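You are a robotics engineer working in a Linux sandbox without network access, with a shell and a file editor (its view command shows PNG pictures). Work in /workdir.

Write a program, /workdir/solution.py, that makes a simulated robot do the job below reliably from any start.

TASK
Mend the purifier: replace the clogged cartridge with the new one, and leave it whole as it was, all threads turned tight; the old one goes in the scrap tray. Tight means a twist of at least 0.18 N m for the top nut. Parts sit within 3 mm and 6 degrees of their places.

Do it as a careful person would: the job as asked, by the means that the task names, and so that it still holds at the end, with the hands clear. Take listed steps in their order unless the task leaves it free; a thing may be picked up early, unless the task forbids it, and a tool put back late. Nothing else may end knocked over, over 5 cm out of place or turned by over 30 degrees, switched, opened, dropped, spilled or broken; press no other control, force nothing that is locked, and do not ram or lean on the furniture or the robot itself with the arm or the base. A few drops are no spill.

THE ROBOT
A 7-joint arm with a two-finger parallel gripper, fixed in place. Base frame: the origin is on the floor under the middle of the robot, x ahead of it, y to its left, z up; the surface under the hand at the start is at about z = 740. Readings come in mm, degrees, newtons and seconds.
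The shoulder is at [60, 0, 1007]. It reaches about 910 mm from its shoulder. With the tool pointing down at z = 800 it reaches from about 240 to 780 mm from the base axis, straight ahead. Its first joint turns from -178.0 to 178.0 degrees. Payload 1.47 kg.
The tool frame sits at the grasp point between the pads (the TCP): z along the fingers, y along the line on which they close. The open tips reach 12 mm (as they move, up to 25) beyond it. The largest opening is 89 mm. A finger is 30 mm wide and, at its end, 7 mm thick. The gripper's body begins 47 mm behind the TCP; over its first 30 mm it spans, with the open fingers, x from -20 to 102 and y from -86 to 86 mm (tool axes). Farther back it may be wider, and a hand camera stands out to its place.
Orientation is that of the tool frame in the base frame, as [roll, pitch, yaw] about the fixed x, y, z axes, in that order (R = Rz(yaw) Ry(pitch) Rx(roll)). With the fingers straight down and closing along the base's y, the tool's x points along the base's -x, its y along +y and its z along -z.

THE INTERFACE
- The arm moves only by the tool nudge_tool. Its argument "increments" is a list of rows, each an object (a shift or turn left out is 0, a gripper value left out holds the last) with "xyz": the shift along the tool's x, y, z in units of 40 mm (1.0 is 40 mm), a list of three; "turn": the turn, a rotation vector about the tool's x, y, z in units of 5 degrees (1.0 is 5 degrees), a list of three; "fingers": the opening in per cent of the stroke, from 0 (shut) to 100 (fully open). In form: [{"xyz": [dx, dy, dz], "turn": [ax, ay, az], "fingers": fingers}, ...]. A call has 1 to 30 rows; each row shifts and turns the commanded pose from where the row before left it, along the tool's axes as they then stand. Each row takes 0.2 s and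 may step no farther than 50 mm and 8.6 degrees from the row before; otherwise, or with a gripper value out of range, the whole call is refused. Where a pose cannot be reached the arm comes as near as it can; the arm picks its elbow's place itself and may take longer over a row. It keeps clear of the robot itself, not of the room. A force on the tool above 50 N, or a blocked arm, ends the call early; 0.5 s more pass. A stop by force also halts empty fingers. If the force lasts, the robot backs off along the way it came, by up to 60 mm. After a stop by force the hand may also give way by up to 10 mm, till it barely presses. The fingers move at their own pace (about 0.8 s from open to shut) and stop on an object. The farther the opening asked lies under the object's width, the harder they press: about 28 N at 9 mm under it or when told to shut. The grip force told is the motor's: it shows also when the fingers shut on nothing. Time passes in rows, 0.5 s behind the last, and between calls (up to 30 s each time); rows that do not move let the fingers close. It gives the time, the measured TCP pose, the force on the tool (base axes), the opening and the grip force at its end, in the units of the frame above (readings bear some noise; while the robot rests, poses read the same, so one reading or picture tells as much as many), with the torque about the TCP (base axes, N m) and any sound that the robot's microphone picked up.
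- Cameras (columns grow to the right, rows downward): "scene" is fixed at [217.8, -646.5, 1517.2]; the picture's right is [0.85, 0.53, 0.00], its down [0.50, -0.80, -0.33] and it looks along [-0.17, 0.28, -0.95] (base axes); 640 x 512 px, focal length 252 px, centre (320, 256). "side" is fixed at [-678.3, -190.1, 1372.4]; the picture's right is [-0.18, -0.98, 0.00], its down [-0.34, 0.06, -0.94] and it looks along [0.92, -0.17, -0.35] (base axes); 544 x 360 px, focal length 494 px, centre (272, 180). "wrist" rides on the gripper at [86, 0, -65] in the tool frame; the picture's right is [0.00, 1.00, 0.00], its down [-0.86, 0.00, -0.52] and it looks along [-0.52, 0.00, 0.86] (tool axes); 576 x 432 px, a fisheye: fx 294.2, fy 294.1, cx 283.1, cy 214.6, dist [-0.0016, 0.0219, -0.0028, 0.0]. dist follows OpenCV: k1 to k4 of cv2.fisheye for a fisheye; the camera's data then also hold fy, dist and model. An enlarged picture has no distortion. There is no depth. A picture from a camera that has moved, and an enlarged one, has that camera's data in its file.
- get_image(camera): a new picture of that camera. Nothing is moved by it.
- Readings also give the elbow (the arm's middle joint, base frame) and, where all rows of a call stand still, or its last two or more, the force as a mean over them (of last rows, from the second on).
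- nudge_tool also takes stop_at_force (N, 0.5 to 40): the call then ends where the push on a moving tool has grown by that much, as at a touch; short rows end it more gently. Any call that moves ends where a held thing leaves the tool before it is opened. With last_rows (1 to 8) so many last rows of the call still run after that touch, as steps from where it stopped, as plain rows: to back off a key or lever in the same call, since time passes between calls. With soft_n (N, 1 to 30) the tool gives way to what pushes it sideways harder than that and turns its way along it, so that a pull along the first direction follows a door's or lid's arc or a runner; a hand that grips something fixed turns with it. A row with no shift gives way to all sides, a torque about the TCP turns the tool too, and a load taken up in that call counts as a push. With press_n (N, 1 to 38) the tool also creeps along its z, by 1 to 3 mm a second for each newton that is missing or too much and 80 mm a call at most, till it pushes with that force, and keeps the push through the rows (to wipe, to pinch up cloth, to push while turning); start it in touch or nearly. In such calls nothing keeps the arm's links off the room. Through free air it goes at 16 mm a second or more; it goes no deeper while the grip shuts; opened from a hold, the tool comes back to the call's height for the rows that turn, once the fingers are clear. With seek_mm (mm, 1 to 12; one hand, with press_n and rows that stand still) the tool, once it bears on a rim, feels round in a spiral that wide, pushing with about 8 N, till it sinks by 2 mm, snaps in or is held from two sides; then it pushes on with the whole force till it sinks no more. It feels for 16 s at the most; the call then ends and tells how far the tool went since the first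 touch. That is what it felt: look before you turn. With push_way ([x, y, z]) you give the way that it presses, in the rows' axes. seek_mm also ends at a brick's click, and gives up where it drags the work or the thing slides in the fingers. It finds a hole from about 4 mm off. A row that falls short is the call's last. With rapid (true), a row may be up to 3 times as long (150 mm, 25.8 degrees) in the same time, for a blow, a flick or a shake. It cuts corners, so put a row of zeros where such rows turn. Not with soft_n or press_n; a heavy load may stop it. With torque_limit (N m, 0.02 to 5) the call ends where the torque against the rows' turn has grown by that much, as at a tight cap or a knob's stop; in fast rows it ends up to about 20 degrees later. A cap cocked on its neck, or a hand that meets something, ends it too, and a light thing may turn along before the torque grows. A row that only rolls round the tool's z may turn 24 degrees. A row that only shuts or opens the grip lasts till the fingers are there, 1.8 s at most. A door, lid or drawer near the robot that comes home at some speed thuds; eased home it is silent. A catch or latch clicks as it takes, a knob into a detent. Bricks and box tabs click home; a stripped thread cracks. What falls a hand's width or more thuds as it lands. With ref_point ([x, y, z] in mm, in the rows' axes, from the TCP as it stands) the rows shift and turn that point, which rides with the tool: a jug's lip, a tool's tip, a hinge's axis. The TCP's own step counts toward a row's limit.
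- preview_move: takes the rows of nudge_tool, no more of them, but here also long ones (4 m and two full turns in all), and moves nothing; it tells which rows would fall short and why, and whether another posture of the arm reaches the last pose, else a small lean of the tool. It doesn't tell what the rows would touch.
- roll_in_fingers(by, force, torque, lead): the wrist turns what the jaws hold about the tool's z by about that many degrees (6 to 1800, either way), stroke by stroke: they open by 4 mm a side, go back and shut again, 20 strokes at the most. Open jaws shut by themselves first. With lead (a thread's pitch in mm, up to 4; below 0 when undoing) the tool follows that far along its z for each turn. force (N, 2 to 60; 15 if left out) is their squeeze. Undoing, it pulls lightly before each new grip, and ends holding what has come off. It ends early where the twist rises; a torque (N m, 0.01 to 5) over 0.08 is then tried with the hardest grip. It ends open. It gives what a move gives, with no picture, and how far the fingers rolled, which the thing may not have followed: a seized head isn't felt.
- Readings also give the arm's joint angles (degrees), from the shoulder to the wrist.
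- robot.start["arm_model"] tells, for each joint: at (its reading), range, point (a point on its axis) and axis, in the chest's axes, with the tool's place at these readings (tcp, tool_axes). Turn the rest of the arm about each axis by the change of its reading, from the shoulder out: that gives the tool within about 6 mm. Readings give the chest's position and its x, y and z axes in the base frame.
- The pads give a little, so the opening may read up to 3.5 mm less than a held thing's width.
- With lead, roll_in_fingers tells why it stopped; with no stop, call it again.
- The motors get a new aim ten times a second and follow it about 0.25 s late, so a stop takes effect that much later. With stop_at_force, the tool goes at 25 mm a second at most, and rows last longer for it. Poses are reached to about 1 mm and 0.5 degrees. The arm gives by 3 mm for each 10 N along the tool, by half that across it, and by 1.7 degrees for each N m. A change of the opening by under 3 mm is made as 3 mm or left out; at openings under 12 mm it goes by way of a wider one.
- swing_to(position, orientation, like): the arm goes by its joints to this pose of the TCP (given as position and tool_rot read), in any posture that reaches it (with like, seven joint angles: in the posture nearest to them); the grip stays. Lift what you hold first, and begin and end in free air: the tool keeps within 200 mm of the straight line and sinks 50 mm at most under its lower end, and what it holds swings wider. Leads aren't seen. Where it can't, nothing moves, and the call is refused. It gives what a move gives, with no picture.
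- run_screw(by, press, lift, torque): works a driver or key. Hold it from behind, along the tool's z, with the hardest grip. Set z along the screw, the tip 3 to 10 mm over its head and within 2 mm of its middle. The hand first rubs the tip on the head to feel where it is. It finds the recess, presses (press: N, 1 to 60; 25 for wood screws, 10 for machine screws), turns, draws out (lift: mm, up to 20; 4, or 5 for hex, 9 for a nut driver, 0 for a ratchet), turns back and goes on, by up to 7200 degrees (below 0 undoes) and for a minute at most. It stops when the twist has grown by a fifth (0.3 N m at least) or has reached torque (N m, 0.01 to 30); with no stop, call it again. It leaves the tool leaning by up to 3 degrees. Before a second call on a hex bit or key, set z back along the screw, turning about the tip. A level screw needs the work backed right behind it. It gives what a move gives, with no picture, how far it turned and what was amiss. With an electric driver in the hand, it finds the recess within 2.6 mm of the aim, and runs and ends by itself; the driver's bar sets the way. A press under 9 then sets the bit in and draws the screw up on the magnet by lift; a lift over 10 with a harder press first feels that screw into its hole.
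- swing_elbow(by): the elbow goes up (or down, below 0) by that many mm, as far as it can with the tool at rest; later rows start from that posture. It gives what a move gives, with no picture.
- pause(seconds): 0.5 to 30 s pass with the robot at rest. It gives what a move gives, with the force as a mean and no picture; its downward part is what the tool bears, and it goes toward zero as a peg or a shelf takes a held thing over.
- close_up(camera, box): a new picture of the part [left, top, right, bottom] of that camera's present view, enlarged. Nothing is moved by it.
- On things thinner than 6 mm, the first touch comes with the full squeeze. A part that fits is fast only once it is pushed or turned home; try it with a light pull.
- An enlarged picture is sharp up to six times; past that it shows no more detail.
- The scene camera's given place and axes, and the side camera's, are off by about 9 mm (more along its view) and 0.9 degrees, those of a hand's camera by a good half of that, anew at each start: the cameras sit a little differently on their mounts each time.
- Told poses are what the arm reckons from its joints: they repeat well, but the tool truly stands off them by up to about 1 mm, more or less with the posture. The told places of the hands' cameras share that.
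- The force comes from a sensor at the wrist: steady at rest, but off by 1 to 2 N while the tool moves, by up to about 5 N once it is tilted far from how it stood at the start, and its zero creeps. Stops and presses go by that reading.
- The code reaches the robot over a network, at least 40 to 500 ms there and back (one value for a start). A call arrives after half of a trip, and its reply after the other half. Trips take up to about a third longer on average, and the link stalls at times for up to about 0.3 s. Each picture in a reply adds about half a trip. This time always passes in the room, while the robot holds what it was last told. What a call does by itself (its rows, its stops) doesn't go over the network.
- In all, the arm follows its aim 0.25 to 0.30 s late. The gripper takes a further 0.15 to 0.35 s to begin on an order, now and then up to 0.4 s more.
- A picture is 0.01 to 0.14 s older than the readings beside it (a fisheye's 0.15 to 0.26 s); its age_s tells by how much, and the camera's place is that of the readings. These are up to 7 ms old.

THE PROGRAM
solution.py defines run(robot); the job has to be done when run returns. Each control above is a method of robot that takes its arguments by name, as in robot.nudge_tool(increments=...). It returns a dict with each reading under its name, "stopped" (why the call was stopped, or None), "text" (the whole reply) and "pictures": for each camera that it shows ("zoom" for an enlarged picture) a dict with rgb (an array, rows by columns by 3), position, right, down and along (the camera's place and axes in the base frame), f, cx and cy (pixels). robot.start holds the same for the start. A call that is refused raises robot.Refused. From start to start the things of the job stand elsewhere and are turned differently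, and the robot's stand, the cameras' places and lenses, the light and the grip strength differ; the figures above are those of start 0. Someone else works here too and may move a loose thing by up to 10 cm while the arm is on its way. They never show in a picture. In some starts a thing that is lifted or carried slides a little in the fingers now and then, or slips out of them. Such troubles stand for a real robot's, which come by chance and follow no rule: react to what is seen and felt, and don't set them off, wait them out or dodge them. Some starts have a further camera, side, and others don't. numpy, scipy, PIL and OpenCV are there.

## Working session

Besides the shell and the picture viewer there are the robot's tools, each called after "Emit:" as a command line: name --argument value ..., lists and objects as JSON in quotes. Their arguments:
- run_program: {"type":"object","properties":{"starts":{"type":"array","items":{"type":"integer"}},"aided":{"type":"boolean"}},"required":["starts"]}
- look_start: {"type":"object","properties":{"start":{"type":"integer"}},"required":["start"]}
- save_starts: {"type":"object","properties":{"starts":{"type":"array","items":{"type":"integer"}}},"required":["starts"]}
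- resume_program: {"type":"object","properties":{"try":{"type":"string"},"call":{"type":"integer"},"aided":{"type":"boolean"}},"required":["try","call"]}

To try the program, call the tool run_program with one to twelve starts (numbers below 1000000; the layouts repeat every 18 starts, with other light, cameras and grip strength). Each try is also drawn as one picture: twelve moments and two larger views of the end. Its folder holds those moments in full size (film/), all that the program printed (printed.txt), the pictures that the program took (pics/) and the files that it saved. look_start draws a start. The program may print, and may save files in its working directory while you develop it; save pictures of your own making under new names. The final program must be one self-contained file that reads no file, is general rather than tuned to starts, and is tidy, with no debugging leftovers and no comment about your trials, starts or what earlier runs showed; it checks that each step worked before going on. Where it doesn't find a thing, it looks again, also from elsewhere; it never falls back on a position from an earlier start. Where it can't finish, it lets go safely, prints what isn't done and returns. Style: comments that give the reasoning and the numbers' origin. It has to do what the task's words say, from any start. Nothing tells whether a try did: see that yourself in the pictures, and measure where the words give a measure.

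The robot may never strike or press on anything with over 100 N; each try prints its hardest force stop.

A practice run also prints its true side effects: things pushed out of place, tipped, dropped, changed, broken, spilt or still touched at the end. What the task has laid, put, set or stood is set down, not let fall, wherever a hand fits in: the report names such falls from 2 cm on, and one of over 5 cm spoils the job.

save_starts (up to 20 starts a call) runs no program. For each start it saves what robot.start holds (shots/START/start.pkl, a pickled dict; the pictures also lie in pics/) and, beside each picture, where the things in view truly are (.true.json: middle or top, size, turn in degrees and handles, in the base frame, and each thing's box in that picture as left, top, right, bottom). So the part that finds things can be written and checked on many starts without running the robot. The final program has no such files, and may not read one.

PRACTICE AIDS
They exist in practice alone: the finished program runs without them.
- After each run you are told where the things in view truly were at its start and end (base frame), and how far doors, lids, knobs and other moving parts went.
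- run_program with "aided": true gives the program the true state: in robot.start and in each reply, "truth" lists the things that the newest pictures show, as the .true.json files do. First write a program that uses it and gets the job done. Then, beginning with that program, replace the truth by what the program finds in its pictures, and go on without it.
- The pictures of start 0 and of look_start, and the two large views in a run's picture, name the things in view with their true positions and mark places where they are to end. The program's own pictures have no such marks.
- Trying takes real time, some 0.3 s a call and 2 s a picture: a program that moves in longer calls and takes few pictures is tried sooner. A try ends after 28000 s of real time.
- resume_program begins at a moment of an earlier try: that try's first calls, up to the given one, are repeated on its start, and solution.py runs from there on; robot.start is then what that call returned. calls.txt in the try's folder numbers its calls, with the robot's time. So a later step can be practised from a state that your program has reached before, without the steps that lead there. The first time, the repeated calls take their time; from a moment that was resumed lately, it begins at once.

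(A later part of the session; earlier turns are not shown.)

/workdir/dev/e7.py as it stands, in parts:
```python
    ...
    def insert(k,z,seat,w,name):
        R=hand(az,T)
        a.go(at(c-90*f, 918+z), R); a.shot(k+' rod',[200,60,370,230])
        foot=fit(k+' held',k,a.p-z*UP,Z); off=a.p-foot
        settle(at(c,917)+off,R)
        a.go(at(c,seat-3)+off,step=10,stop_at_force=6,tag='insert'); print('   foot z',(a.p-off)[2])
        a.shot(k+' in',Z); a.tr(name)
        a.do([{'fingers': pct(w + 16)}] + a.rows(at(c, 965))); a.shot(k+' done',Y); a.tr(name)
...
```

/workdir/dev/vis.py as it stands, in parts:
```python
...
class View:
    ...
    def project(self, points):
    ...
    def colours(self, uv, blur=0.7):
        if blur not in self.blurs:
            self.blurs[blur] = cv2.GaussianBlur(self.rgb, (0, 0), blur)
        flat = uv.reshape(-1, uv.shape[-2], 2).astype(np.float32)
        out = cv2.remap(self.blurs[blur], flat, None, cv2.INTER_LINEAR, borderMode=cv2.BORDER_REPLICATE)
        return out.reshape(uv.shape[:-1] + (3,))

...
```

View /tmp/b.png

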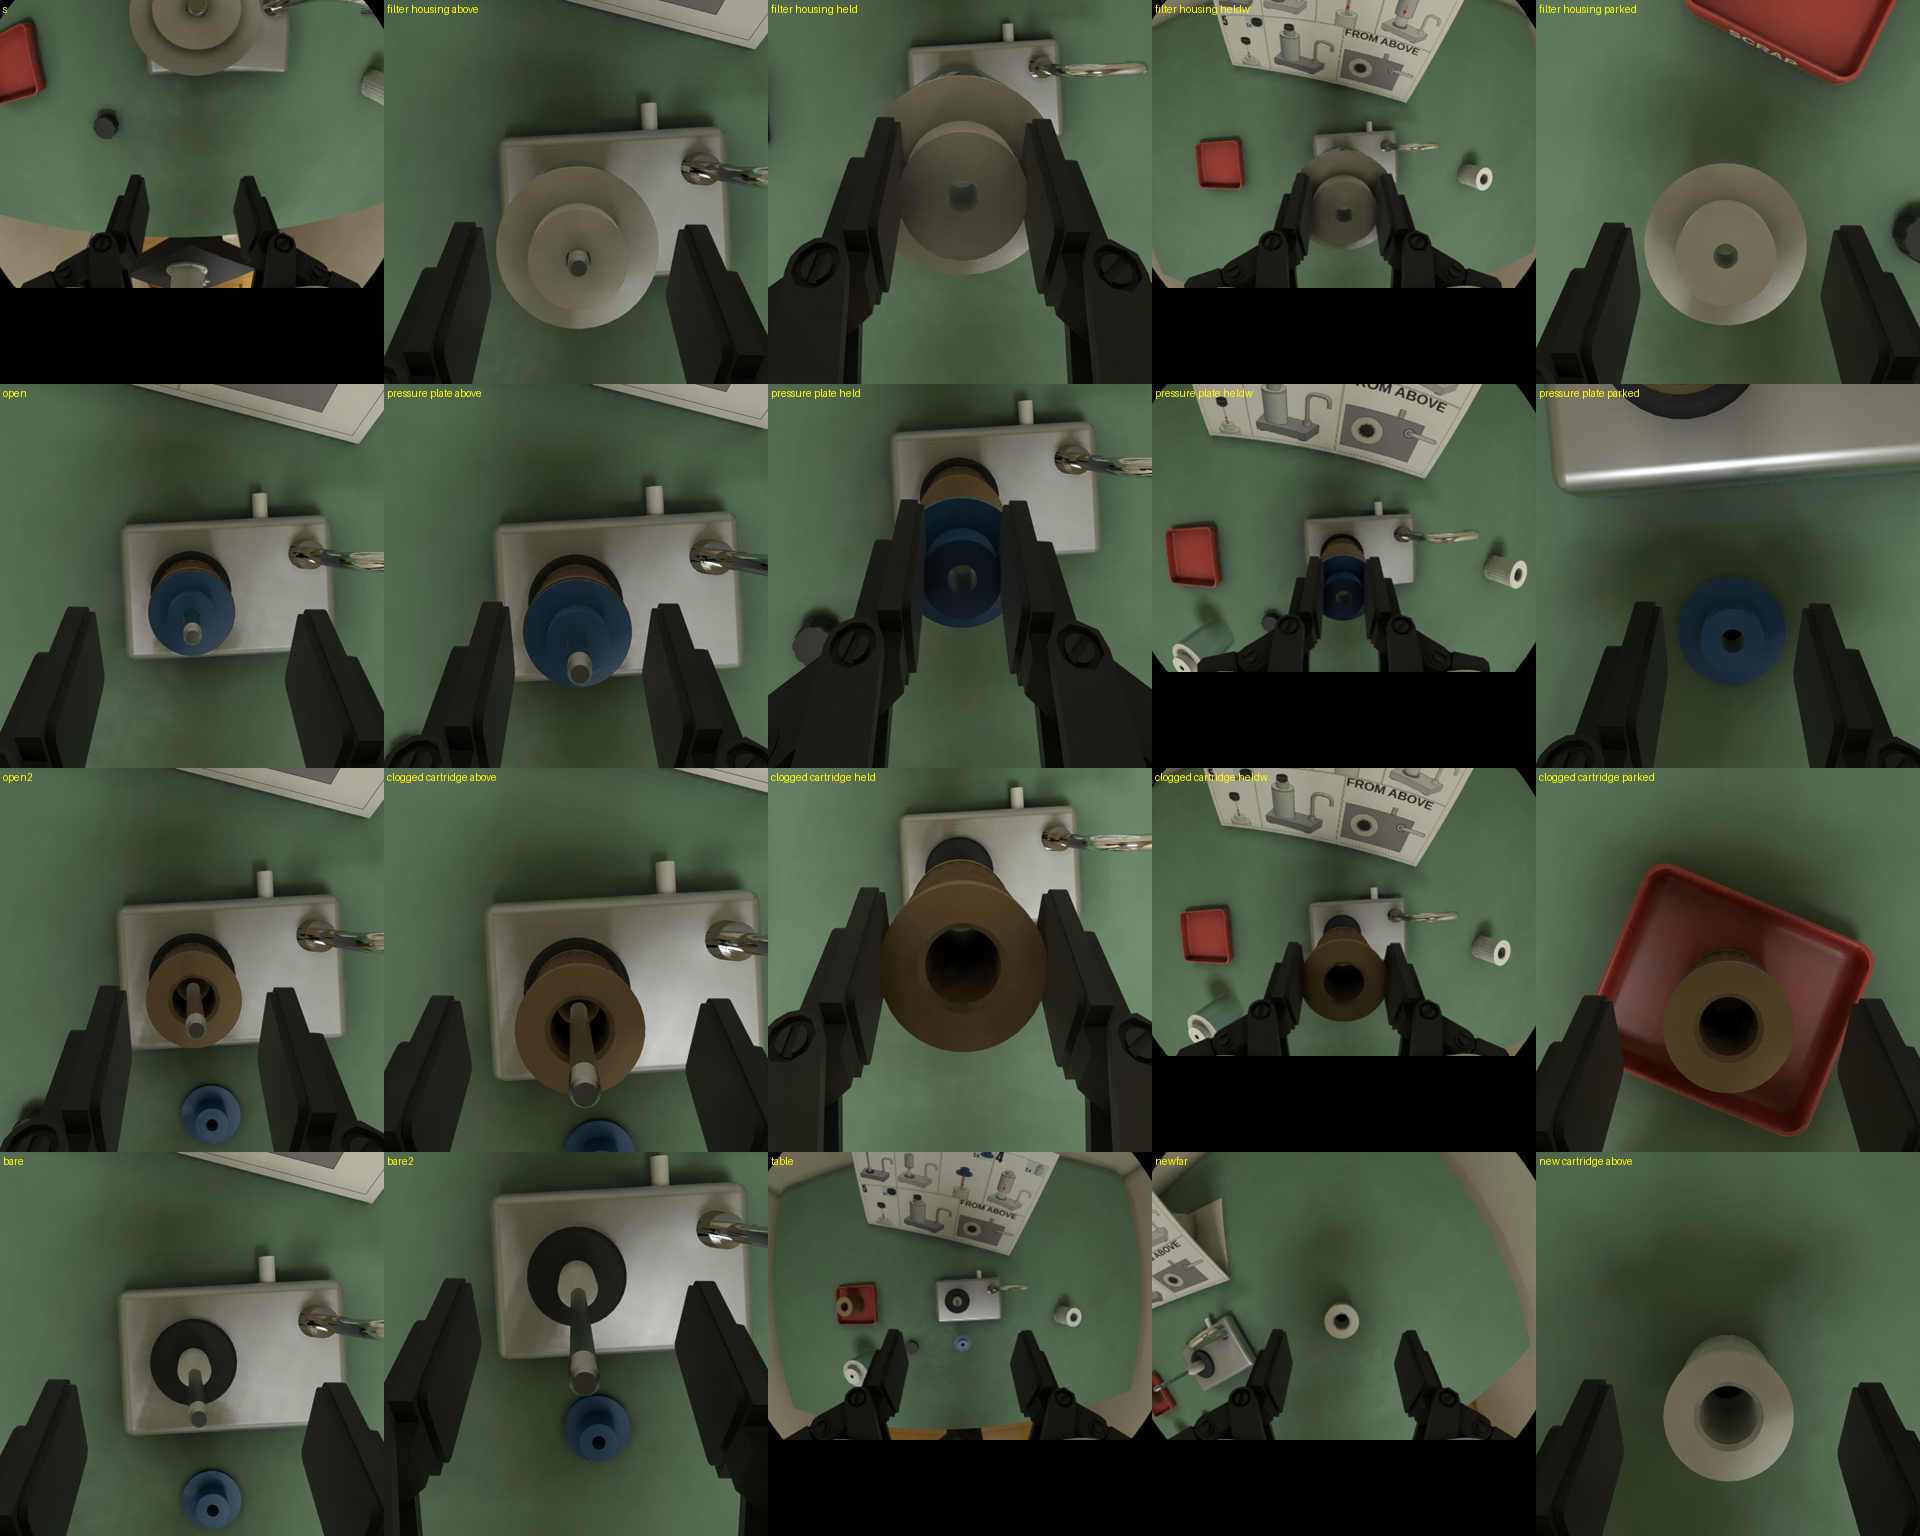

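View /tmp/a.png

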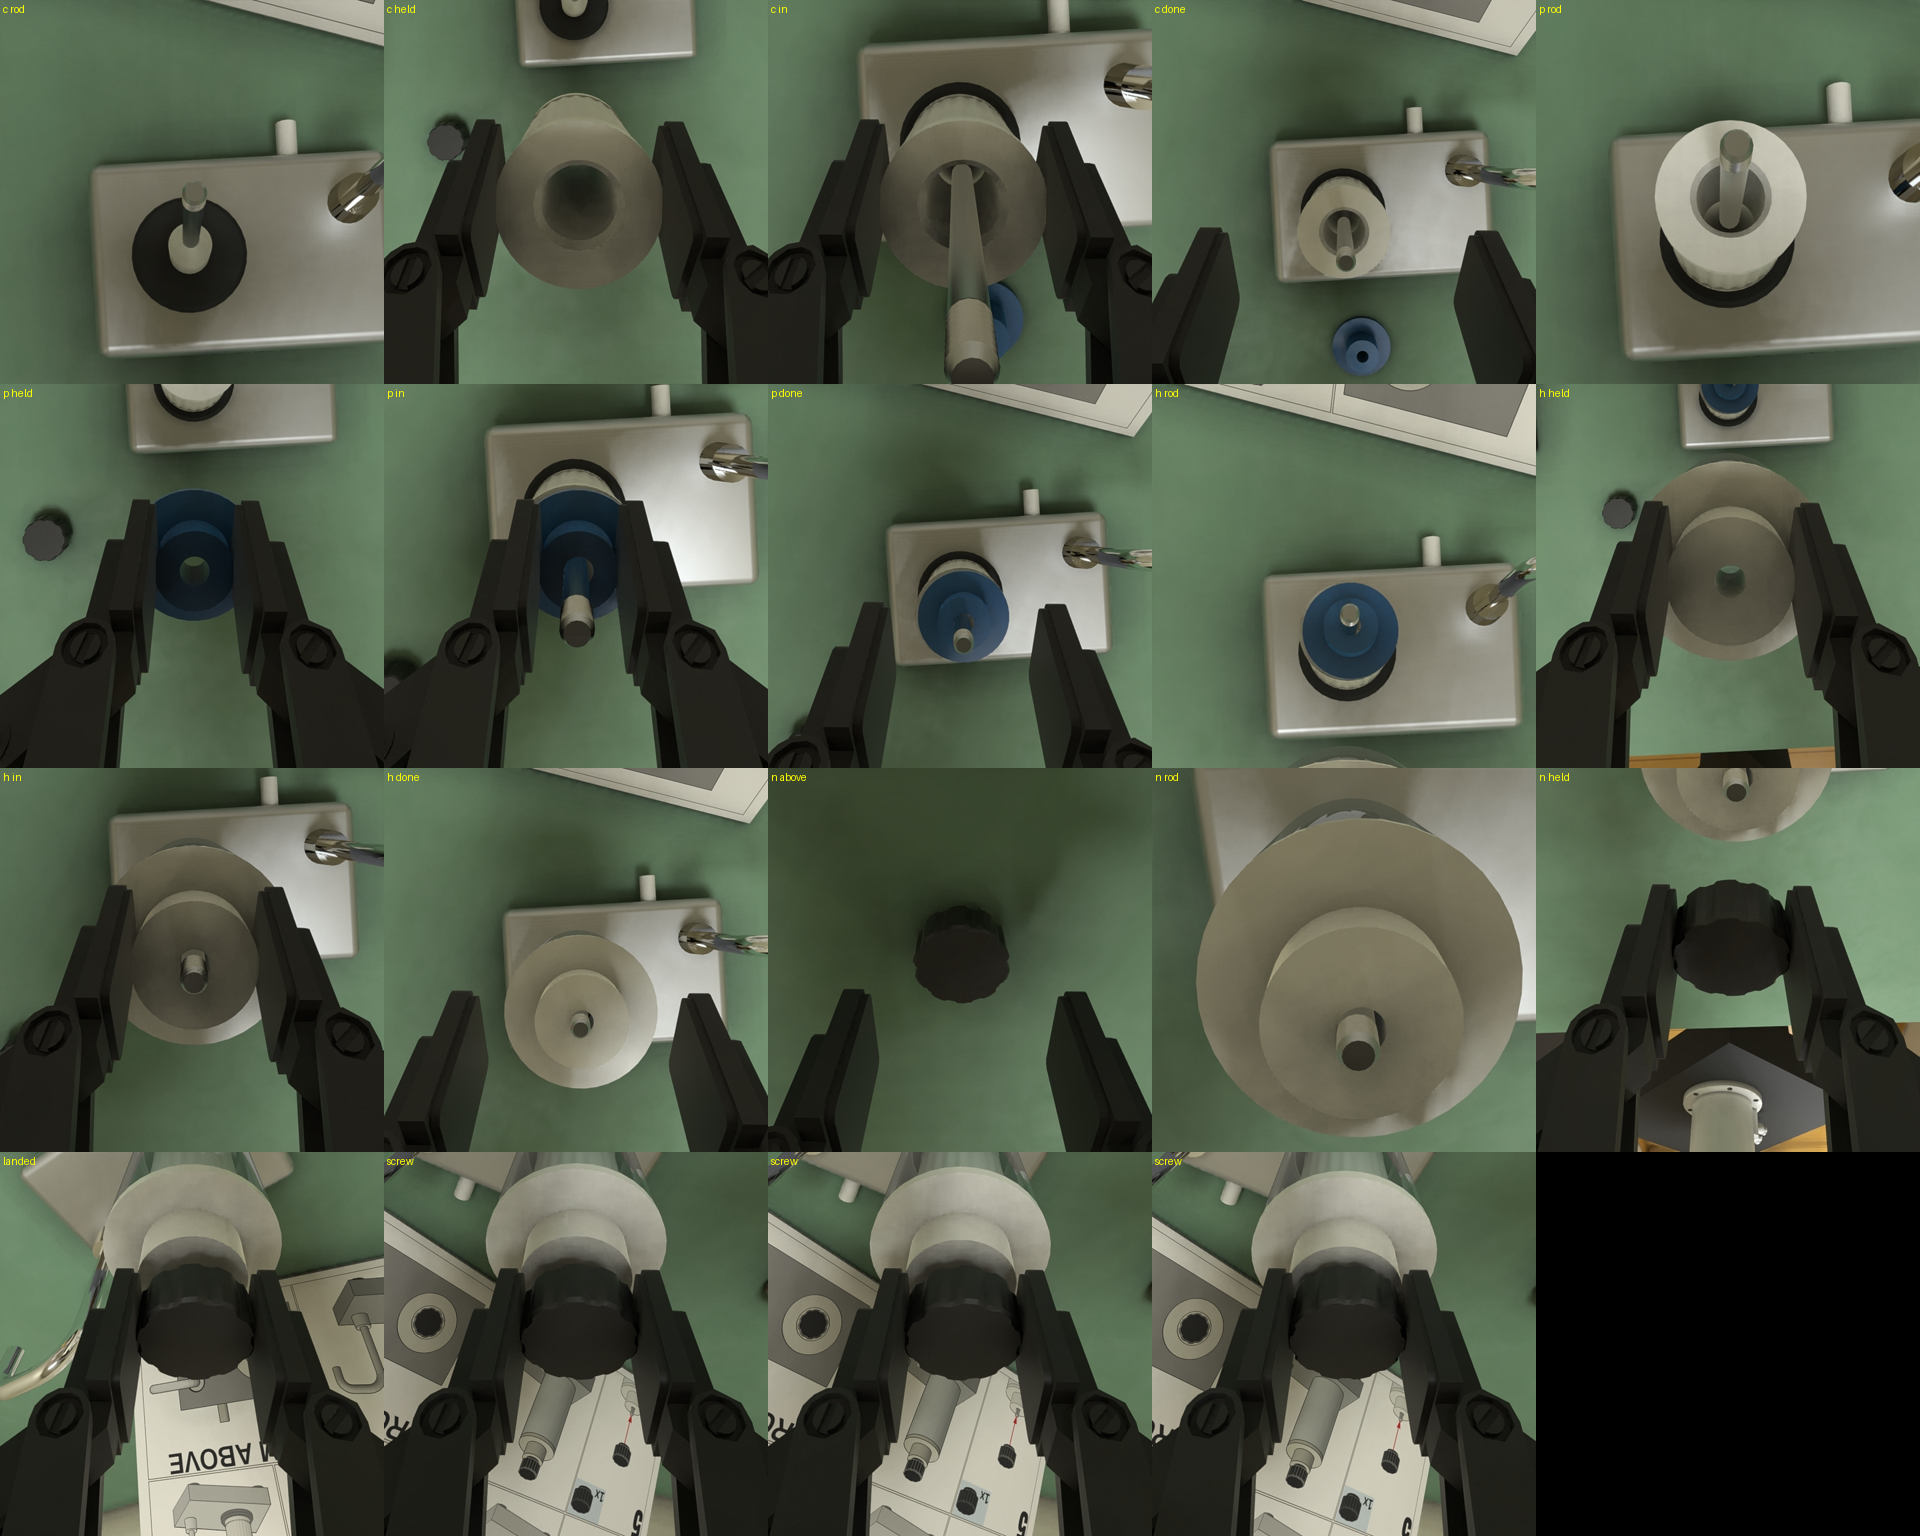

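```bash
cd /workdir; cat > dev/col.py <<'E'
import sys,pickle,json,glob; sys.path.insert(0,'dev')
from vis import *
np.set_printoptions(precision=2,suppress=True,linewidth=200)
def lc(c): c=np.log(c+4.); return np.array([c[0]-c[1],c[2]-c[1],c.mean()])
def ring(v,c,r,z):
    a=np.linspace(0,6.28,24); uv=v.project(np.c_[c[0]+r*np.cos(a),c[1]+r*np.sin(a),0*a+z]); return np.median(v.colours(uv[None])[0],0)
def table(v):
    x=v.rgb[::4,::4].reshape(-1,3); g=x[(x[:,1]>1.12*x[:,0])&(x[:,1]>1.08*x[:,2])&(x[:,1]>30)]; return np.median(g,0),len(g)/len(x)
for i in range(18):
    s=pickle.load(open(f'shots/{i}/start.pkl','rb'))
    for cam in ('wrist','scene'):
        v=View(s['pictures'][cam]); th={t['name']:t for t in json.load(open(glob.glob(f'shots/{i}/pics/*{cam}.true.json')[0]))['things']}
        g,f=table(v); o=f'{i:2d} {cam} g={g} {lc(g)} '
        if 'scrap tray' in th: o+=f" red {lc(ring(v,th['scrap tray']['top'],25,744))-lc(g)}"
        if 'new cartridge' in th: o+=f" white {lc(ring(v,th['new cartridge']['centre'],19,816))-lc(g)}"
        if 'top nut' in th: o+=f" nut {lc(ring(v,th['top nut']['centre'],4,915))-lc(g)}"
        print(o)
m=np.array([-2.55,-1.37,2.83,0.12,0.14,-0.31])
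S=pickle.load(open('runs/007_start0/shots.pkl','rb'))+pickle.load(open('runs/008_start0/shots.pkl','rb'))
for s in S:
    v=View(s['pic'],m); g,f=table(v); o=f"{s['tag']:26s} {g} {lc(g)} "
    for t in s['truth']:
        d={'pressure plate':(9,10),'clogged cartridge':(19,38),'new cartridge':(19,38),'top nut':(5,9),'filter housing':(13,64)}.get(t['name'])
        if d and (t['name'] in s['tag'] or s['tag']=='table' or s['tag'][:2]==dict(zip('pctnf',('p ','x','n ','c ','h ')))[t['name'][0]]): o+=f" {t['name'][:5]} {lc(ring(v,t['centre'],d[0],t['centre'][2]+d[1]))-lc(g)}"
    print(o)
E
python3 dev/col.py
```

```text
 0 wrist g=[76. 95. 72.] [-0.21 -0.26  4.44]  red [ 1.07  0.05 -0.14] white [0.22 0.17 0.67] nut [ 0.22  0.17 -0.65]
 0 scene g=[78. 98. 74.] [-0.22 -0.27  4.46]  red [ 1.11  0.06 -0.17] white [ 0.12  0.06 -0.16] nut [ 0.24  0.14 -0.18]
 1 wrist g=[ 81. 100.  75.] [-0.2  -0.27  4.49]  red [ 1.09  0.07 -0.22] white [0.21 0.2  0.82] nut [ 0.25  0.17 -0.68]
 1 scene g=[ 96. 120.  94.] [-0.22 -0.24  4.67]  red [ 1.02  0.06 -0.17] white [0.19 0.19 0.59] nut [ 0.21  0.2  -0.38]
 2 wrist g=[ 95. 115.  87.] [-0.18 -0.27  4.63]  red [ 1.11  0.06 -0.23] white [0.22 0.2  0.71] nut [ 0.26  0.16 -0.77]
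 2 scene g=[105. 127.  93.] [-0.18 -0.3   4.71]  red [ 1.07  0.06 -0.21] white [0.19 0.17 0.48] nut [ 0.25  0.15 -0.74]
 3 wrist g=[101. 118.  80.] [-0.15 -0.37  4.63]  red [ 1.09  0.05 -0.17] white [0.22 0.19 0.69] nut [ 0.23  0.16 -0.71]
 3 scene g=[ 91. 107.  72.] [-0.16 -0.38  4.53]  red [ 1.13  0.04 -0.3 ] white [ 0.11  0.02 -0.1 ] nut [ 0.27  0.11 -0.36]
 4 wrist g=[ 91. 106.  73.] [-0.15 -0.36  4.53]  red [ 1.1   0.01 -0.45] white [0.22 0.19 0.55] nut [ 0.23  0.15 -0.73]
 4 scene g=[83. 99. 70.] [-0.17 -0.33  4.47]  red [ 1.11  0.02 -0.51] white [0.01 0.01 0.03] nut [0.23 0.17 0.36]
 5 wrist g=[110. 126.  94.] [-0.13 -0.28  4.73]  red [ 1.09  0.05 -0.27] white [0.21 0.18 0.57] nut [ 0.24  0.14 -0.77]
 5 scene g=[ 87. 109.  81.] [-0.22 -0.28  4.56]  red [ 1.08  0.05 -0.24] white [0.2  0.16 0.49] nut [ 0.22  0.14 -0.93]
 6 wrist g=[75. 96. 74.] [-0.24 -0.25  4.44]  red [ 1.1   0.06 -0.15] white [0.23 0.15 0.53] nut [ 0.22  0.14 -0.57]
 6 scene g=[72. 97. 77.] [-0.28 -0.22  4.45]  red [ 1.09  0.06 -0.17] white [0.21 0.15 0.42] nut [ 0.21  0.19 -0.53]
 7 wrist g=[106. 128.  92.] [-0.18 -0.32  4.72]  red [ 1.09  0.05 -0.24] white [ 0.21  0.03 -1.18] nut [ 0.26  0.16 -0.75]
 7 scene g=[ 92. 108.  76.] [-0.15 -0.34  4.55]  red [ 1.09  0.07 -0.26] white [0.21 0.12 0.21] nut [ 0.23  0.04 -0.73]
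 8 wrist g=[ 96. 115.  83.] [-0.17 -0.31  4.62]  red [ 1.08  0.03 -0.37] white [0.02 0.   0.  ] nut [ 0.25  0.16 -0.73]
 8 scene g=[ 94. 115.  85.] [-0.19 -0.29  4.62]  red [ 1.1   0.04 -0.35] white [0.04 0.03 0.06] nut [ 0.23  0.16 -0.72]
 9 wrist g=[ 91. 105.  72.] [-0.14 -0.36  4.53]  red [ 1.09 -0.01 -0.46] white [0.23 0.2  0.66] nut [ 0.24  0.17 -0.66]
 9 scene g=[ 93. 112.  78.] [-0.18 -0.35  4.58]  red [ 1.05  0.03 -0.53] white [0.16 0.12 0.28] nut [ 0.27 -0.01 -0.81]
10 wrist g=[ 87. 108.  79.] [-0.21 -0.3   4.55]  red [ 1.09  0.04 -0.3 ] white [0.21 0.19 0.73] nut [ 0.24  0.15 -0.62]
10 scene g=[ 87. 103.  76.] [-0.16 -0.29  4.52]  red [ 1.04  0.03 -0.34] white [0.21 0.18 0.66] nut [ 0.22  0.08 -1.09]
11 wrist g=[101. 121.  90.] [-0.17 -0.29  4.68]  red [ 1.11  0.05 -0.26] white [ 0.16  0.06 -0.13] nut [ 0.01  0.   -0.15]
11 scene g=[101. 123.  92.] [-0.19 -0.28  4.69]  red [ 1.09  0.05 -0.28] white [0.19 0.17 0.56] nut [ 0.22  0.15 -0.76]
12 wrist g=[ 89. 113.  82.] [-0.23 -0.31  4.58]  red [ 1.11  0.06 -0.24] white [0.23 0.18 0.65] nut [ 0.24  0.15 -0.76]
12 scene g=[76. 97. 72.] [-0.23 -0.28  4.44]  red [ 1.05  0.06 -0.16] white [ 0.02  0.01 -0.11] nut [ 0.22  0.16 -0.14]
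13 wrist g=[ 82. 101.  78.] [-0.2  -0.25  4.51]  red [ 1.1   0.06 -0.23] white [0.06 0.04 0.1 ] nut [ 0.17  0.09 -0.53]
13 scene g=[ 87. 109.  86.] [-0.22 -0.23  4.58]  red [ 1.09  0.05 -0.25] white [0.18 0.13 0.19] nut [ 0.22  0.19 -0.13]
14 wrist g=[ 83. 100.  70.] [-0.18 -0.34  4.47]  red [ 1.1   0.05 -0.19] white [0.21 0.17 0.51] nut [ 0.27  0.15 -0.85]
14 scene g=[ 95. 109.  77.] [-0.13 -0.33  4.57]  red [ 1.02  0.1  -0.16] white [0.03 0.04 0.06] nut [0.23 0.18 0.12]
15 wrist g=[ 93. 114.  75.] [-0.2  -0.4   4.57]  red [ 1.1   0.04 -0.22] white [ 0.25  0.   -1.09] nut [ 0.25  0.14 -0.68]
15 scene g=[ 99. 118.  84.] [-0.17 -0.33  4.64]  red [ 1.03  0.09 -0.16] white [0.14 0.11 0.31] nut [ 0.23  0.11 -0.74]
16 wrist g=[ 87. 101.  69.] [-0.14 -0.36  4.49]  red [ 1.13  0.05 -0.25] white [0.2  0.09 0.07] nut [ 0.26  0.16 -0.77]
16 scene g=[ 86. 104.  73.] [-0.18 -0.34  4.51]  red [ 1.11  0.07 -0.23] white [ 0.13 -0.01 -0.23] nut [ 0.16  0.09 -0.37]
17 wrist g=[ 98. 115.  81.] [-0.15 -0.34  4.62]  red [ 1.07  0.04 -0.28] white [0.21 0.21 0.72] nut [ 0.25  0.19 -0.69]
17 scene g=[ 91. 109.  78.] [-0.17 -0.32  4.56]  red [ 1.1   0.04 -0.3 ] white [0.18 0.16 0.57] nut [ 0.27  0.15 -0.78]
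s                          [ 82. 102.  79.] [-0.21 -0.24  4.51] 
filter housing above       [66. 82. 62.] [-0.21 -0.26  4.3 ]  filte [0.25 0.06 0.23]
filter housing gripped     [69. 86. 65.] [-0.21 -0.27  4.34]  filte [ 0.25  0.08 -0.28]
filter housing held        [ 81. 101.  78.] [-0.21 -0.25  4.5 ]  filte [ 0.26  0.05 -0.3 ]
filter housing heldw       [ 82. 103.  79.] [-0.22 -0.25  4.52]  filte [ 0.26  0.05 -0.36]
filter housing down        [ 81. 100.  77.] [-0.2  -0.25  4.49]  filte [ 0.24  0.04 -0.27]
filter housing parked      [ 81. 100.  77.] [-0.2  -0.25  4.49]  filte [0.25 0.04 0.17]
open                       [71. 88. 67.] [-0.2  -0.26  4.37] 
pressure plate above       [68. 85. 64.] [-0.21 -0.27  4.33]  press [-0.26  0.47 -0.62]
pressure plate gripped     [64. 79. 60.] [-0.2  -0.26  4.27]  press [-0.19  0.45 -1.38]
pressure plate held        [76. 94. 72.] [-0.2  -0.25  4.43]  press [-0.21  0.47 -1.32]
pressure plate heldw       [78. 99. 76.] [-0.23 -0.25  4.47]  press [-0.17  0.45 -1.47]
pressure plate down        [69. 85. 66.] [-0.2  -0.24  4.34]  press [-0.19  0.44 -1.14]
pressure plate parked      [62. 76. 58.] [-0.19 -0.25  4.23]  press [-0.32  0.49 -0.45]
open2                      [71. 89. 67.] [-0.22 -0.27  4.37] 
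clogged cartridge above    [71. 89. 67.] [-0.22 -0.27  4.37]  clogg [ 0.41 -0.25 -0.39]
clogged cartridge gripped  [62. 76. 57.] [-0.19 -0.27  4.23]  clogg [ 0.38 -0.27 -0.76]
clogged cartridge held     [ 94. 116.  90.] [-0.2  -0.24  4.64]  clogg [ 0.39 -0.26 -0.87]
clogged cartridge heldw    [79. 99. 76.] [-0.22 -0.25  4.48]  clogg [ 0.41 -0.29 -0.96]
clogged cartridge down     [65. 79. 57.] [-0.18 -0.31  4.25]  clogg [ 0.35 -0.21 -0.53]
clogged cartridge parked   [77. 96. 72.] [-0.21 -0.27  4.44]  clogg [ 0.4  -0.24 -0.4 ]
bare                       [72. 89. 67.] [-0.2  -0.27  4.38] 
bare2                      [67. 82. 62.] [-0.19 -0.26  4.3 ] 
table                      [69. 87. 66.] [-0.22 -0.26  4.35]  new c [0.22 0.18 0.81] press [0.08 0.4  0.3 ] filte [0.22 0.19 0.81] top n [ 0.22  0.22 -0.29] clogg [ 0.38 -0.12  0.13]
newfar                     [74. 93. 70.] [-0.22 -0.27  4.41] 
new cartridge above        [69. 86. 64.] [-0.21 -0.28  4.34]  new c [0.25 0.07 0.29]
new cartridge gripped      [61. 76. 56.] [-0.21 -0.29  4.22]  new c [ 0.25  0.07 -0.05]
new cartridge held         [ 83. 103.  78.] [-0.21 -0.27  4.52]  new c [ 0.24  0.07 -0.2 ]
new cartridge heldw        [66. 84. 63.] [-0.23 -0.27  4.31]  new c [ 0.26  0.06 -0.24]
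new over                   [78. 97. 75.] [-0.21 -0.25  4.46] 
s                          [70. 89. 68.] [-0.23 -0.26  4.37] 
c rod                      [ 82. 102.  78.] [-0.21 -0.26  4.51]  new c [ 0.03  0.   -0.27]
c held                     [ 95. 117.  90.] [-0.2  -0.25  4.64]  new c [ 0.24  0.05 -0.24]
c in                       [73. 89. 67.] [-0.19 -0.27  4.38]  new c [ 0.19  0.07 -0.07]
c done                     [80. 99. 75.] [-0.2  -0.27  4.48]  new c [0.24 0.07 0.37]
p above                    [69. 84. 63.] [-0.19 -0.27  4.32]  press [-0.31  0.5  -0.36]
p rod                      [ 86. 109.  83.] [-0.23 -0.26  4.56]  press [ 0.06 -0.03 -0.59]
p held                     [ 90. 111.  86.] [-0.2  -0.25  4.6 ]  press [-0.23  0.43 -1.41]
p in                       [ 82. 100.  76.] [-0.19 -0.26  4.49]  press [-0.1   0.45 -1.19]
p done                     [ 80. 100.  76.] [-0.21 -0.26  4.49]  press [-0.15  0.38 -0.49]
h above                    [101. 124.  96.] [-0.2  -0.25  4.7 ]  filte [0.24 0.04 0.19]
h rod                      [ 90. 113.  86.] [-0.22 -0.26  4.6 ]  filte [0.16 0.06 0.14]
h held                     [103. 128.  99.] [-0.21 -0.25  4.73]  filte [ 0.25  0.05 -0.36]
h in                       [79. 97. 73.] [-0.2  -0.27  4.46]  filte [ 0.24  0.08 -0.28]
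h done                     [ 84. 104.  79.] [-0.2  -0.26  4.53]  filte [0.25 0.06 0.3 ]
n above                    [62. 76. 53.] [-0.19 -0.34  4.2 ]  top n [ 0.25  0.13 -0.77]
n rod                      [74. 90. 68.] [-0.19 -0.27  4.39]  top n [-0.01  0.03  0.27]
n held                     [105. 130. 100.] [-0.21 -0.25  4.74]  top n [ 0.26  0.04 -1.3 ]
landed                     [ 96. 121.  93.] [-0.22 -0.25  4.67] 
screw                      [73. 91. 68.] [-0.21 -0.28  4.39] 
screw                      [77. 96. 71.] [-0.21 -0.29  4.44] 
screw                      [ 83. 103.  77.] [-0.21 -0.28  4.51] 
screw                      [78. 98. 73.] [-0.22 -0.28  4.46] 
screw                      [75. 94. 70.] [-0.22 -0.28  4.42] 
screw                      [79. 99. 73.] [-0.22 -0.29  4.47] 
```

```bash
cd /workdir; cat dev/e5.py; cut -c1-230 runs/006_start0/printed.txt | sed -n 1,75p | sed -E 's/ J=\[[^]]*\]//'
```

```text
def run(robot):
    a = Arm(robot); K = Kin(robot.start)
    h = truth(robot.start, 'filter housing'); c = np.array(h['centre']); az = az_of(c); f = fw(az)
    a.swing(K, at(c - 130*f, 1170), hand(az, 31)); a.shot('look')
    Z = [170, 170, 400, 400]
    a.go(at(c - 30*f, 975), hand(az, 30)); a.shot('c1', [160, 100, 410, 350])
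    a.go(at(c - 20*f, 955), hand(az)); a.shot('c2', Z)
    a.do(a.roll(-120)); a.shot('c3', Z)
    a.do(a.roll(240)); a.shot('c4', Z)
    a.do(a.rows(at(c, 945)) + a.roll(30))
    a.go(at(c, 926.5), w=50, step=15); a.shot('c5', Z)
    for i in range(10):
        a.grip(0)
        a.do(a.rows(a.aim[0] + 1.0*UP) + a.roll(-300) + a.rows(a.aim[0] + 1.04*UP), 'turn')
        a.shot('undo', Z); a.tr('top nut')
        if a.last['ft_force'][2] > -1.5:
            r = a.go(a.aim[0] + 4*UP, stop_at_force=5, tag='pull')
            if not r['stopped']: break
        a.do([{'fingers': pct(46)}] + a.rows(a.aim[0] - 1.0*UP) + a.roll(300), 'back')
    a.do(a.rows(a.aim[0] + 8*UP) + a.roll(150)); a.shot('nut held', Z); a.tr('top nut')
    park = np.array([60, 0, 0]) + 500 * fw(az + 14)
    a.do(a.rows(at(park, 945), hand(az + 14)) + a.rows(at(park, 780)))
    a.go(at(park, 755), step=3, stop_at_force=3, tag='set')
    a.shot('nut down', Z); a.tr('top nut')
    a.do([{'fingers': pct(55)}] + a.rows(at(park, 830))); a.shot('nut park', Z); a.tr('top nut')
    a.do(a.rows(at(park, 950)) + a.rows(at(c, 950), hand(az, 30))); a.shot('h1', Z); a.shot('h1w')
    a.go(at(c - 100*f, 930), hand(az, 0)); a.shot('h2', [170, 20, 400, 250])
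[swing] 2.7/3 p=[379.6, -366.6, 1169.9] d=[-0.   0.4 -0.1] e=[0.1 0.2 0.1] F=[-0.3, -0.1, 0.3] Mz=0.01 w=88.7 g=0.1 
[go] 4.7/6 p=[445.0, -442.2, 974.5] d=[-0.3  0.2 -0.5] e=[-0.1 -0.1 -0.1] F=[-0.1, 0.0, 0.2] Mz=0.01 w=88.7 g=0.1 
[go] 6.4/9 p=[452.2, -449.9, 955.6] d=[0.3 0.  0.6] e=[-0.3  0.   0. ] F=[-0.3, 0.1, 0.4] Mz=0.0 w=88.7 g=0.1 
[] 8.2/12 p=[452.1, -450.2, 955.1] d=[ 0.2 -0.3  0.1] e=[-0.1 -0.1  0.4] F=[0.0, -0.2, 0.6] Mz=0.0 w=88.7 g=0.1 
[] 11.1/17 p=[451.7, -449.8, 954.5] d=[-0.2  0.1 -0.5] e=[-0.1 -0.2 -0.4] F=[-0.2, 0.1, 0.0] Mz=0.0 w=88.7 g=0.0 
[] 12.8/20 p=[465.3, -464.9, 945.0] d=[0.3 0.1 0. ] e=[ 0.1 -0.1 -0.2] F=[-0.2, 0.3, -0.1] Mz=-0.01 w=88.7 g=0.1 
[go] 14.3/22 p=[465.2, -464.9, 926.6] d=[0.2 0.1 0.1] e=[ 0.1 -0.1 -0.2] F=[-0.2, -0.1, 0.2] Mz=0.0 w=50.0 g=0.1 
[grip] 16.0/26 p=[465.0, -465.4, 926.8] d=[ 0.  -0.4  0.3] e=[-0.  -0.1 -0.2] F=[-0.2, 0.2, 0.4] Mz=0.0 w=36.0 g=28.0 
[turn] 19.6/40 p=[465.3, -465.4, 927.9] d=[ 0.3 -0.4 -0.6] e=[-0.1  0.1 -0.1] F=[0.2, -0.5, -2.0] Mz=-0.02 w=36.0 g=27.2 
   truth top nut [465.0, -465.0, 911.0] 0 165.0
[back] 23.9/47 p=[465.2, -464.8, 928.0] d=[0.2 0.2 0.5] e=[-0.1 -0.2  0. ] F=[0.0, 0.2, -0.1] Mz=0.0 w=46.1 g=0.0 
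[grip] 25.6/52 p=[464.6, -465.2, 928.2] d=[-0.4 -0.2  0.7] e=[-0.1 -0.2 -0.2] F=[-0.8, -1.2, 0.1] Mz=-0.03 w=36.0 g=28.0 
[turn] 29.3/67 p=[465.1, -464.8, 929.1] d=[ 0.1  0.2 -0.5] e=[-0.1  0.1 -0.1] F=[-0.5, 0.0, 0.1] Mz=0.02 w=36.0 g=27.7 
   truth top nut [465.0, -465.0, 912.0] 0 105.0
[pull] 30.6/73 p=[465.1, -464.8, 929.1] d=[ 0.1  0.2 -4.5] e=[-0.1  0.2 -0.2] F=[-0.2, 0.1, -0.8] Mz=0.01 w=36.0 g=28.1 stopped in row 1: the force on the tool changed by as much as was asked; th
[back] 34.7/79 p=[465.2, -465.1, 928.1] d=[ 0.1 -0.3  0. ] e=[-0.  -0.3 -0.1] F=[-0.2, 0.0, -0.2] Mz=-0.01 w=46.1 g=0.1 
[grip] 36.6/84 p=[465.1, -465.1, 928.2] d=[ 0.  -0.3  0.1] e=[-0.1 -0.2  0. ] F=[-0.4, -1.1, 0.1] Mz=-0.02 w=36.0 g=27.4 
[turn] 40.4/94 p=[465.2, -464.9, 929.3] d=[ 0.1 -0.1 -0.8] e=[0.1 0.  0.2] F=[0.1, -0.1, -1.7] Mz=-0.01 w=36.0 g=28.4 
   truth top nut [465.0, -465.0, 913.0] 0 45.0
[back] 44.7/101 p=[465.0, -464.7, 929.5] d=[-0.1  0.1  0.4] e=[ 0.2 -0.3 -0.2] F=[-0.3, -0.1, -0.3] Mz=-0.01 w=46.1 g=0.1 
[grip] 46.1/103 p=[465.1, -465.1, 929.8] d=[ 0.  -0.3  0.7] e=[ 0.1 -0.3  0. ] F=[-0.4, -0.1, -0.1] Mz=-0.01 w=36.0 g=28.0 
[turn] 49.8/112 p=[465.0, -465.3, 930.9] d=[-0.1 -0.5 -0.3] e=[ 0.  -0.2  0.4] F=[-0.2, 0.4, 0.1] Mz=-0.03 w=36.0 g=27.6 
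   truth top nut [465.0, -465.0, 914.0] 0 -14.0
[pull] 51.1/116 p=[465.0, -465.3, 930.9] d=[-0.1 -0.5 -4.3] e=[ 0.  -0.2  0.4] F=[-0.1, 0.4, -0.9] Mz=0.0 w=36.0 g=27.8 stopped in row 1: the force on the tool changed by as much as was asked; th
[back] 55.1/120 p=[464.7, -465.3, 930.1] d=[-0.3  0.   0.2] e=[ 0.   0.1 -0.6] F=[0.1, 0.4, -0.2] Mz=-0.02 w=46.1 g=0.0 
[grip] 57.1/124 p=[464.9, -465.0, 929.9] d=[-0.1  0.3  0. ] e=[ 0.1  0.  -0.2] F=[-0.3, 0.4, 0.0] Mz=-0.02 w=35.5 g=27.8 
[turn] 61.5/135 p=[465.1, -465.2, 930.9] d=[ 0.1  0.1 -1. ] e=[ 0.1  0.  -0.2] F=[0.4, -0.5, -3.7] Mz=0.0 w=35.5 g=28.1 
   truth top nut [465.0, -465.0, 915.0] 0 -74.0
[back] 66.3/142 p=[465.4, -464.7, 931.4] d=[0.4 0.6 0.5] e=[-0.1 -0.1 -0.3] F=[0.0, 0.2, 0.0] Mz=-0.02 w=45.6 g=0.1 
[grip] 68.3/146 p=[465.1, -465.1, 931.5] d=[0.1 0.2 0.6] e=[-0.2 -0.1 -0.4] F=[-0.6, -0.7, -0.1] Mz=-0.02 w=35.5 g=27.7 
[turn] 72.0/155 p=[465.3, -465.3, 932.4] d=[ 0.3  0.  -0.6] e=[ 0.1  0.2 -0. ] F=[-0.6, -0.6, 0.3] Mz=-0.02 w=35.5 g=28.0 
   truth top nut [465.0, -465.0, 916.0] 0 -134.0
[pull] 73.3/159 p=[465.3, -465.3, 932.4] d=[ 0.3  0.  -4.6] e=[ 0.2  0.2 -0.1] F=[-0.2, -0.2, -0.2] Mz=-0.03 w=35.5 g=27.8 stopped in row 1: the force on the tool changed by as much as was asked;
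[back] 77.4/163 p=[464.8, -465.0, 931.7] d=[-0.5  0.3  0.3] e=[-0.3 -0.5 -0.4] F=[-0.5, 0.1, -0.1] Mz=-0.01 w=46.1 g=0.1 
[grip] 78.8/166 p=[464.9, -465.2, 931.7] d=[-0.4  0.1  0.3] e=[-0.  -0.1 -0.3] F=[-2.8, 0.0, 0.2] Mz=0.01 w=35.5 g=28.0 
[turn] 82.5/174 p=[465.0, -464.9, 932.9] d=[-0.3  0.4 -0.5] e=[ 0.  -0.1 -0.1] F=[-1.2, -0.6, -1.8] Mz=0.02 w=35.5 g=28.6 
   truth top nut [465.0, -465.0, 917.0] 0 166.0
[back] 86.7/180 p=[465.3, -465.0, 932.9] d=[0.  0.3 0.5] e=[-0.1 -0.4 -0.4] F=[-0.5, 0.1, -0.2] Mz=-0.01 w=45.6 g=0.0 
[grip] 88.0/182 p=[465.1, -465.4, 932.7] d=[-0.2 -0.1  0.3] e=[-0.1 -0.4 -0.3] F=[-0.7, -0.1, 0.3] Mz=0.0 w=35.5 g=27.8 
[turn] 91.6/189 p=[465.4, -465.0, 935.0] d=[0.1 0.3 0.5] e=[-0.  -0.3  0.1] F=[-0.5, 0.3, -0.4] Mz=-0.01 w=35.5 g=27.7 
   truth top nut [466.0, -465.0, 920.0] 0 106.0
[pull] 92.7/192 p=[465.4, -465.0, 938.4] d=[ 0.1  0.3 -0.1] e=[-0.  -0.3 -0. ] F=[-0.6, 0.2, -0.4] Mz=-0.01 w=35.5 g=27.7 
[] 94.9/195 p=[464.9, -465.2, 947.2] d=[-0.4  0.1  0.7] e=[-0.3 -0.1  0. ] F=[-0.4, 0.4, -0.6] Mz=-0.01 w=35.5 g=27.7 
   truth top nut [466.0, -465.0, 932.0] 0 -44.0
[] 98.2/200 p=[471.0, -287.3, 781.1] d=[ 1.1 -0.9  1.1] e=[ 0.1 -0.2 -0.2] F=[-0.5, 0.3, -0.3] Mz=-0.01 w=35.5 g=28.6 
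[set] 100.3/203 p=[470.6, -286.6, 765.7] d=[ 0.7 -0.2 10.7] e=[ 0.1 -0.2 -0.2] F=[-0.5, 0.4, 0.5] Mz=-0.01 w=35.5 g=27.9 stopped in row 8: the force on the tool changed by as much as was asked; the c
   truth top nut [471.0, -287.0, 750.0] 0 -30.0
[] 102.2/205 p=[469.8, -286.0, 829.3] d=[-0.1  0.4 -0.7] e=[-0.   0.   0.1] F=[-0.7, 0.5, -0.2] Mz=-0.02 w=54.4 g=0.1 
   truth top nut [471.0, -287.0, 750.0] 0 -30.0
[] 104.6/208 p=[466.0, -464.2, 951.4] d=[1.  0.8 1.4] e=[-0.1  0.3  0.3] F=[0.1, 0.4, 0.2] Mz=-0.03 w=54.7 g=0.2 
[go] 106.5/212 p=[399.2, -389.4, 930.4] d=[-0.1  0.2  0.4] e=[-0.4 -0.3  0.1] F=[-0.7, 0.3, 0.2] Mz=-0.02 w=54.7 g=0.1 
```

```bash
cd /workdir; cut -c1-260 runs/008_start0/printed.txt | sed -E 's/ J=\[[^]]*\]//' | grep -E "insert|foot z|land|turn|back|settle|fit|truth top" | head -70; cut -c1-420 runs/011_start0/printed.txt | sed -E 's/ J=\[[^]]*\]//' | head -14; ls runs/008_start0 runs/008_start0/pics | head -30
```

```text
   fit c held [ 406.27 -396.04  917.28] [0.17 0.86 0.28]
[settle] 184.2/7 p=[465.6, -465.6, 1000.2] d=[ 0.1 -0.   1.5] e=[-0.  -0.3  0.1] F=[-0.5, 0.4, -1.0] Mz=-0.01 w=49.6 g=27.9 
[insert] 190.5/15 p=[465.9, -466.0, 862.1] d=[ 0.4 -0.4  3.4] e=[-0.  -0.1  0. ] F=[-1.4, 2.3, 3.2] Mz=-0.04 w=49.6 g=27.4 
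   foot z 780.3801885127485
   fit p above [ 375.45 -386.57  738.39] [-0.05  0.73 -1.61]
   fit p held [ 409.03 -396.87  917.06] [ 2.13  0.43 -1.24]
[settle] 205.2/37 p=[463.9, -464.5, 952.1] d=[ 0.3  0.6 -1.1] e=[-0.1  0.3  0. ] F=[-0.4, 0.6, -0.5] Mz=-0.03 w=26.0 g=28.0 
[settle] 206.2/40 p=[462.9, -464.6, 953.0] d=[-0.7  0.5 -0.2] e=[ 0.2 -0.2  0.1] F=[-0.4, 0.6, -0.5] Mz=-0.03 w=26.0 g=28.0 
[settle] 207.3/41 p=[463.4, -465.6, 954.0] d=[-0.2 -0.5  0.8] e=[ 0.2 -0.2  0.1] F=[-0.6, 0.7, -0.3] Mz=-0.03 w=26.0 g=28.3 
[insert] 210.5/46 p=[463.6, -465.2, 890.6] d=[ 0.  -0.1  1.4] e=[ 0.  -0.2 -0.2] F=[-0.8, 0.9, 2.1] Mz=-0.01 w=26.0 g=27.6 
   foot z 854.3649649872182
   fit h above [ 534.14 -159.99  739.3 ] [-0.36  1.01 -0.7 ]
   fit h held [ 407.03 -397.04  915.97] [ 0.23  1.06 -0.13]
[settle] 226.0/70 p=[465.2, -465.7, 1057.1] d=[-0.3  0.1 -0. ] e=[-0.3 -0.1 -0.1] F=[-0.5, 0.7, -1.4] Mz=-0.03 w=40.0 g=28.1 
[insert] 232.5/78 p=[465.3, -466.2, 911.5] d=[-0.2 -0.4  2.4] e=[-0.1 -0.2 -0.1] F=[-0.8, 0.8, 1.6] Mz=-0.02 w=40.0 g=27.5 
   foot z 771.3723162824735
   fit n above [ 471.42 -286.1   739.12] [ 0.42  0.9  -0.88]
   fit n held [ 437.64 -431.1   915.61] [-0.96  2.3  -2.99]
[settle] 249.9/104 p=[465.4, -465.5, 944.2] d=[-0.3 -0.8 -0.3] e=[-0.   0.1  0.2] F=[-0.5, 0.3, -0.5] Mz=-0.03 w=35.5 g=28.0 
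[settle] 251.7/106 p=[465.7, -465.3, 945.2] d=[ 0.  -0.6  0.7] e=[ 0.1 -0.2 -0.1] F=[-0.6, 0.1, -0.4] Mz=-0.03 w=35.5 g=27.8 
[settle] 252.8/107 p=[465.3, -464.4, 943.9] d=[-0.4  0.3 -0.6] e=[ 0.1 -0.2 -0.1] F=[-0.5, 0.0, -0.3] Mz=-0.03 w=35.5 g=27.9 
[land] 254.9/110 p=[465.1, -465.4, 934.2] d=[-0.6 -0.7  4.7] e=[ 0.  -0.2 -0.1] F=[-1.0, -0.3, 0.1] Mz=-0.05 w=35.5 g=28.1 stopped in row 7: the force on the tool changed by as much as was asked; the commanded pose now lies on
   foot z 904.7058418787063
   truth top nut [465.0, -465.0, 917.0] 0 107.0
[turn] 258.7/119 p=[465.3, -465.3, 933.0] d=[0.2 0.1 0.8] e=[-0.1  0.1 -0.2] F=[-1.5, -2.9, 1.0] Mz=-0.02 w=35.5 g=27.4 
   truth top nut [465.0, -465.0, 916.0] 0 167.0
[back] 264.5/125 p=[465.1, -464.4, 933.4] d=[0.  1.  0.2] e=[-0.1  0.3  0.2] F=[-0.9, 0.3, -0.1] Mz=-0.02 w=35.5 g=27.9 
[turn] 268.1/132 p=[464.4, -465.0, 932.5] d=[-0.7  0.4  1.4] e=[-0.2  0.1 -0.3] F=[-2.6, -0.7, 1.7] Mz=-0.05 w=35.5 g=28.3 
   truth top nut [465.0, -465.0, 915.0] 0 -134.0
[back] 273.6/137 p=[465.0, -464.7, 932.4] d=[-0.1  0.7  0.3] e=[-0.2  0.2  0.3] F=[-2.1, -0.3, 0.0] Mz=-0.05 w=35.5 g=27.4 
[turn] 277.3/145 p=[464.6, -465.2, 931.3] d=[-0.5  0.2  1.2] e=[-0.1  0.3  0. ] F=[-2.9, -0.8, 1.5] Mz=-0.02 w=35.5 g=28.0 
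   truth top nut [465.0, -465.0, 914.0] 0 -73.0
[back] 283.0/152 p=[465.0, -464.4, 931.4] d=[-0.1  1.   0.3] e=[-0.2  0.2  0.2] F=[-1.6, 0.5, 0.0] Mz=-0.04 w=35.5 g=28.3 
[turn] 286.7/160 p=[464.5, -465.0, 930.7] d=[-0.6  0.4  1.7] e=[-0.   0.3  0. ] F=[-2.6, -0.4, 2.0] Mz=-0.05 w=35.5 g=28.3 
   truth top nut [465.0, -465.0, 913.0] 0 -13.0
[back] 292.2/166 p=[465.0, -464.7, 930.6] d=[-0.1  0.7  0.6] e=[-0.1  0.2  0.1] F=[-2.8, 0.6, 0.4] Mz=-0.04 w=35.5 g=27.9 
[turn] 295.8/174 p=[464.7, -465.0, 929.7] d=[-0.4  0.4  1.7] e=[-0.1  0.1 -0.2] F=[-2.3, -1.2, 1.6] Mz=-0.01 w=35.5 g=27.4 
   truth top nut [465.0, -465.0, 912.0] 0 47.0
[back] 301.6/181 p=[465.1, -464.5, 929.5] d=[0.  0.9 0.5] e=[-0.   0.2  0.3] F=[-1.9, 0.4, 0.2] Mz=-0.02 w=35.5 g=28.0 
[turn] 305.2/190 p=[464.6, -465.1, 928.4] d=[-0.5  0.3  1.4] e=[-0.   0.3 -0.2] F=[-2.2, -1.1, 1.7] Mz=-0.01 w=35.5 g=28.3 
   truth top nut [465.0, -465.0, 911.0] 0 106.0
[back] 311.0/198 p=[465.1, -464.6, 927.9] d=[ 0.   0.8 -0.1] e=[-0.1  0.1  0.2] F=[-1.0, 0.2, 0.1] Mz=-0.01 w=35.5 g=27.9 
[t] 314.3/11 ez=-0.3 F=[-1.7, -2.1, -0.1] Mz=-0.04 
[back] 317.3/14 ez=0.2 F=[0.0, 0.5, 0.0] Mz=-0.02 
[roll 0.1] 332.8/40 ez=-37.3 F=[-0.1, 0.5, -0.2] Mz=-0.02 the twist at the wrist rose to the torque asked for
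      fingers rolled: 86.0 | strokes: 3
   truth top nut [465.0, -465.0, 910.0] 0 99.0
[roll 0.18] 345.6/60 ez=-4.7 F=[0.0, 0.1, -0.3] Mz=-0.03 the twist at the wrist rose to the torque asked for
      fingers rolled: 1.0 | strokes: 2
   truth top nut [465.0, -465.0, 910.0] 0 93.0
[roll 0.25] 358.6/83 ez=-2.9 F=[-0.1, 0.1, -0.3] Mz=-0.03 the twist at the wrist rose to the torque asked for
      fingers rolled: 1.0 | strokes: 2
   truth top nut [465.0, -465.0, 910.0] 0 89.0
[roll 0.32] 372.1/110 ez=-4.9 F=[0.2, 0.0, -0.3] Mz=-0.03 the twist at the wrist rose to the torque asked for
      fingers rolled: 1.0 | strokes: 2
   truth top nut [465.0, -465.0, 910.0] 0 85.0
runs/008_start0:
calls.txt
film
film.png
pics
printed.txt
shots.pkl
solution.py

runs/008_start0/pics:
150_zoom.json
150_zoom.png
151_wrist.json
151_wrist.png
153_zoom.json
153_zoom.png
154_zoom.json
154_zoom.png
158_zoom.json
158_zoom.png
160_zoom.json
160_zoom.png
164_zoom.json
164_zoom.png
169_zoom.json
169_zoom.png
170_zoom.json
170_zoom.png
176_zoom.json
176_zoom.png
```

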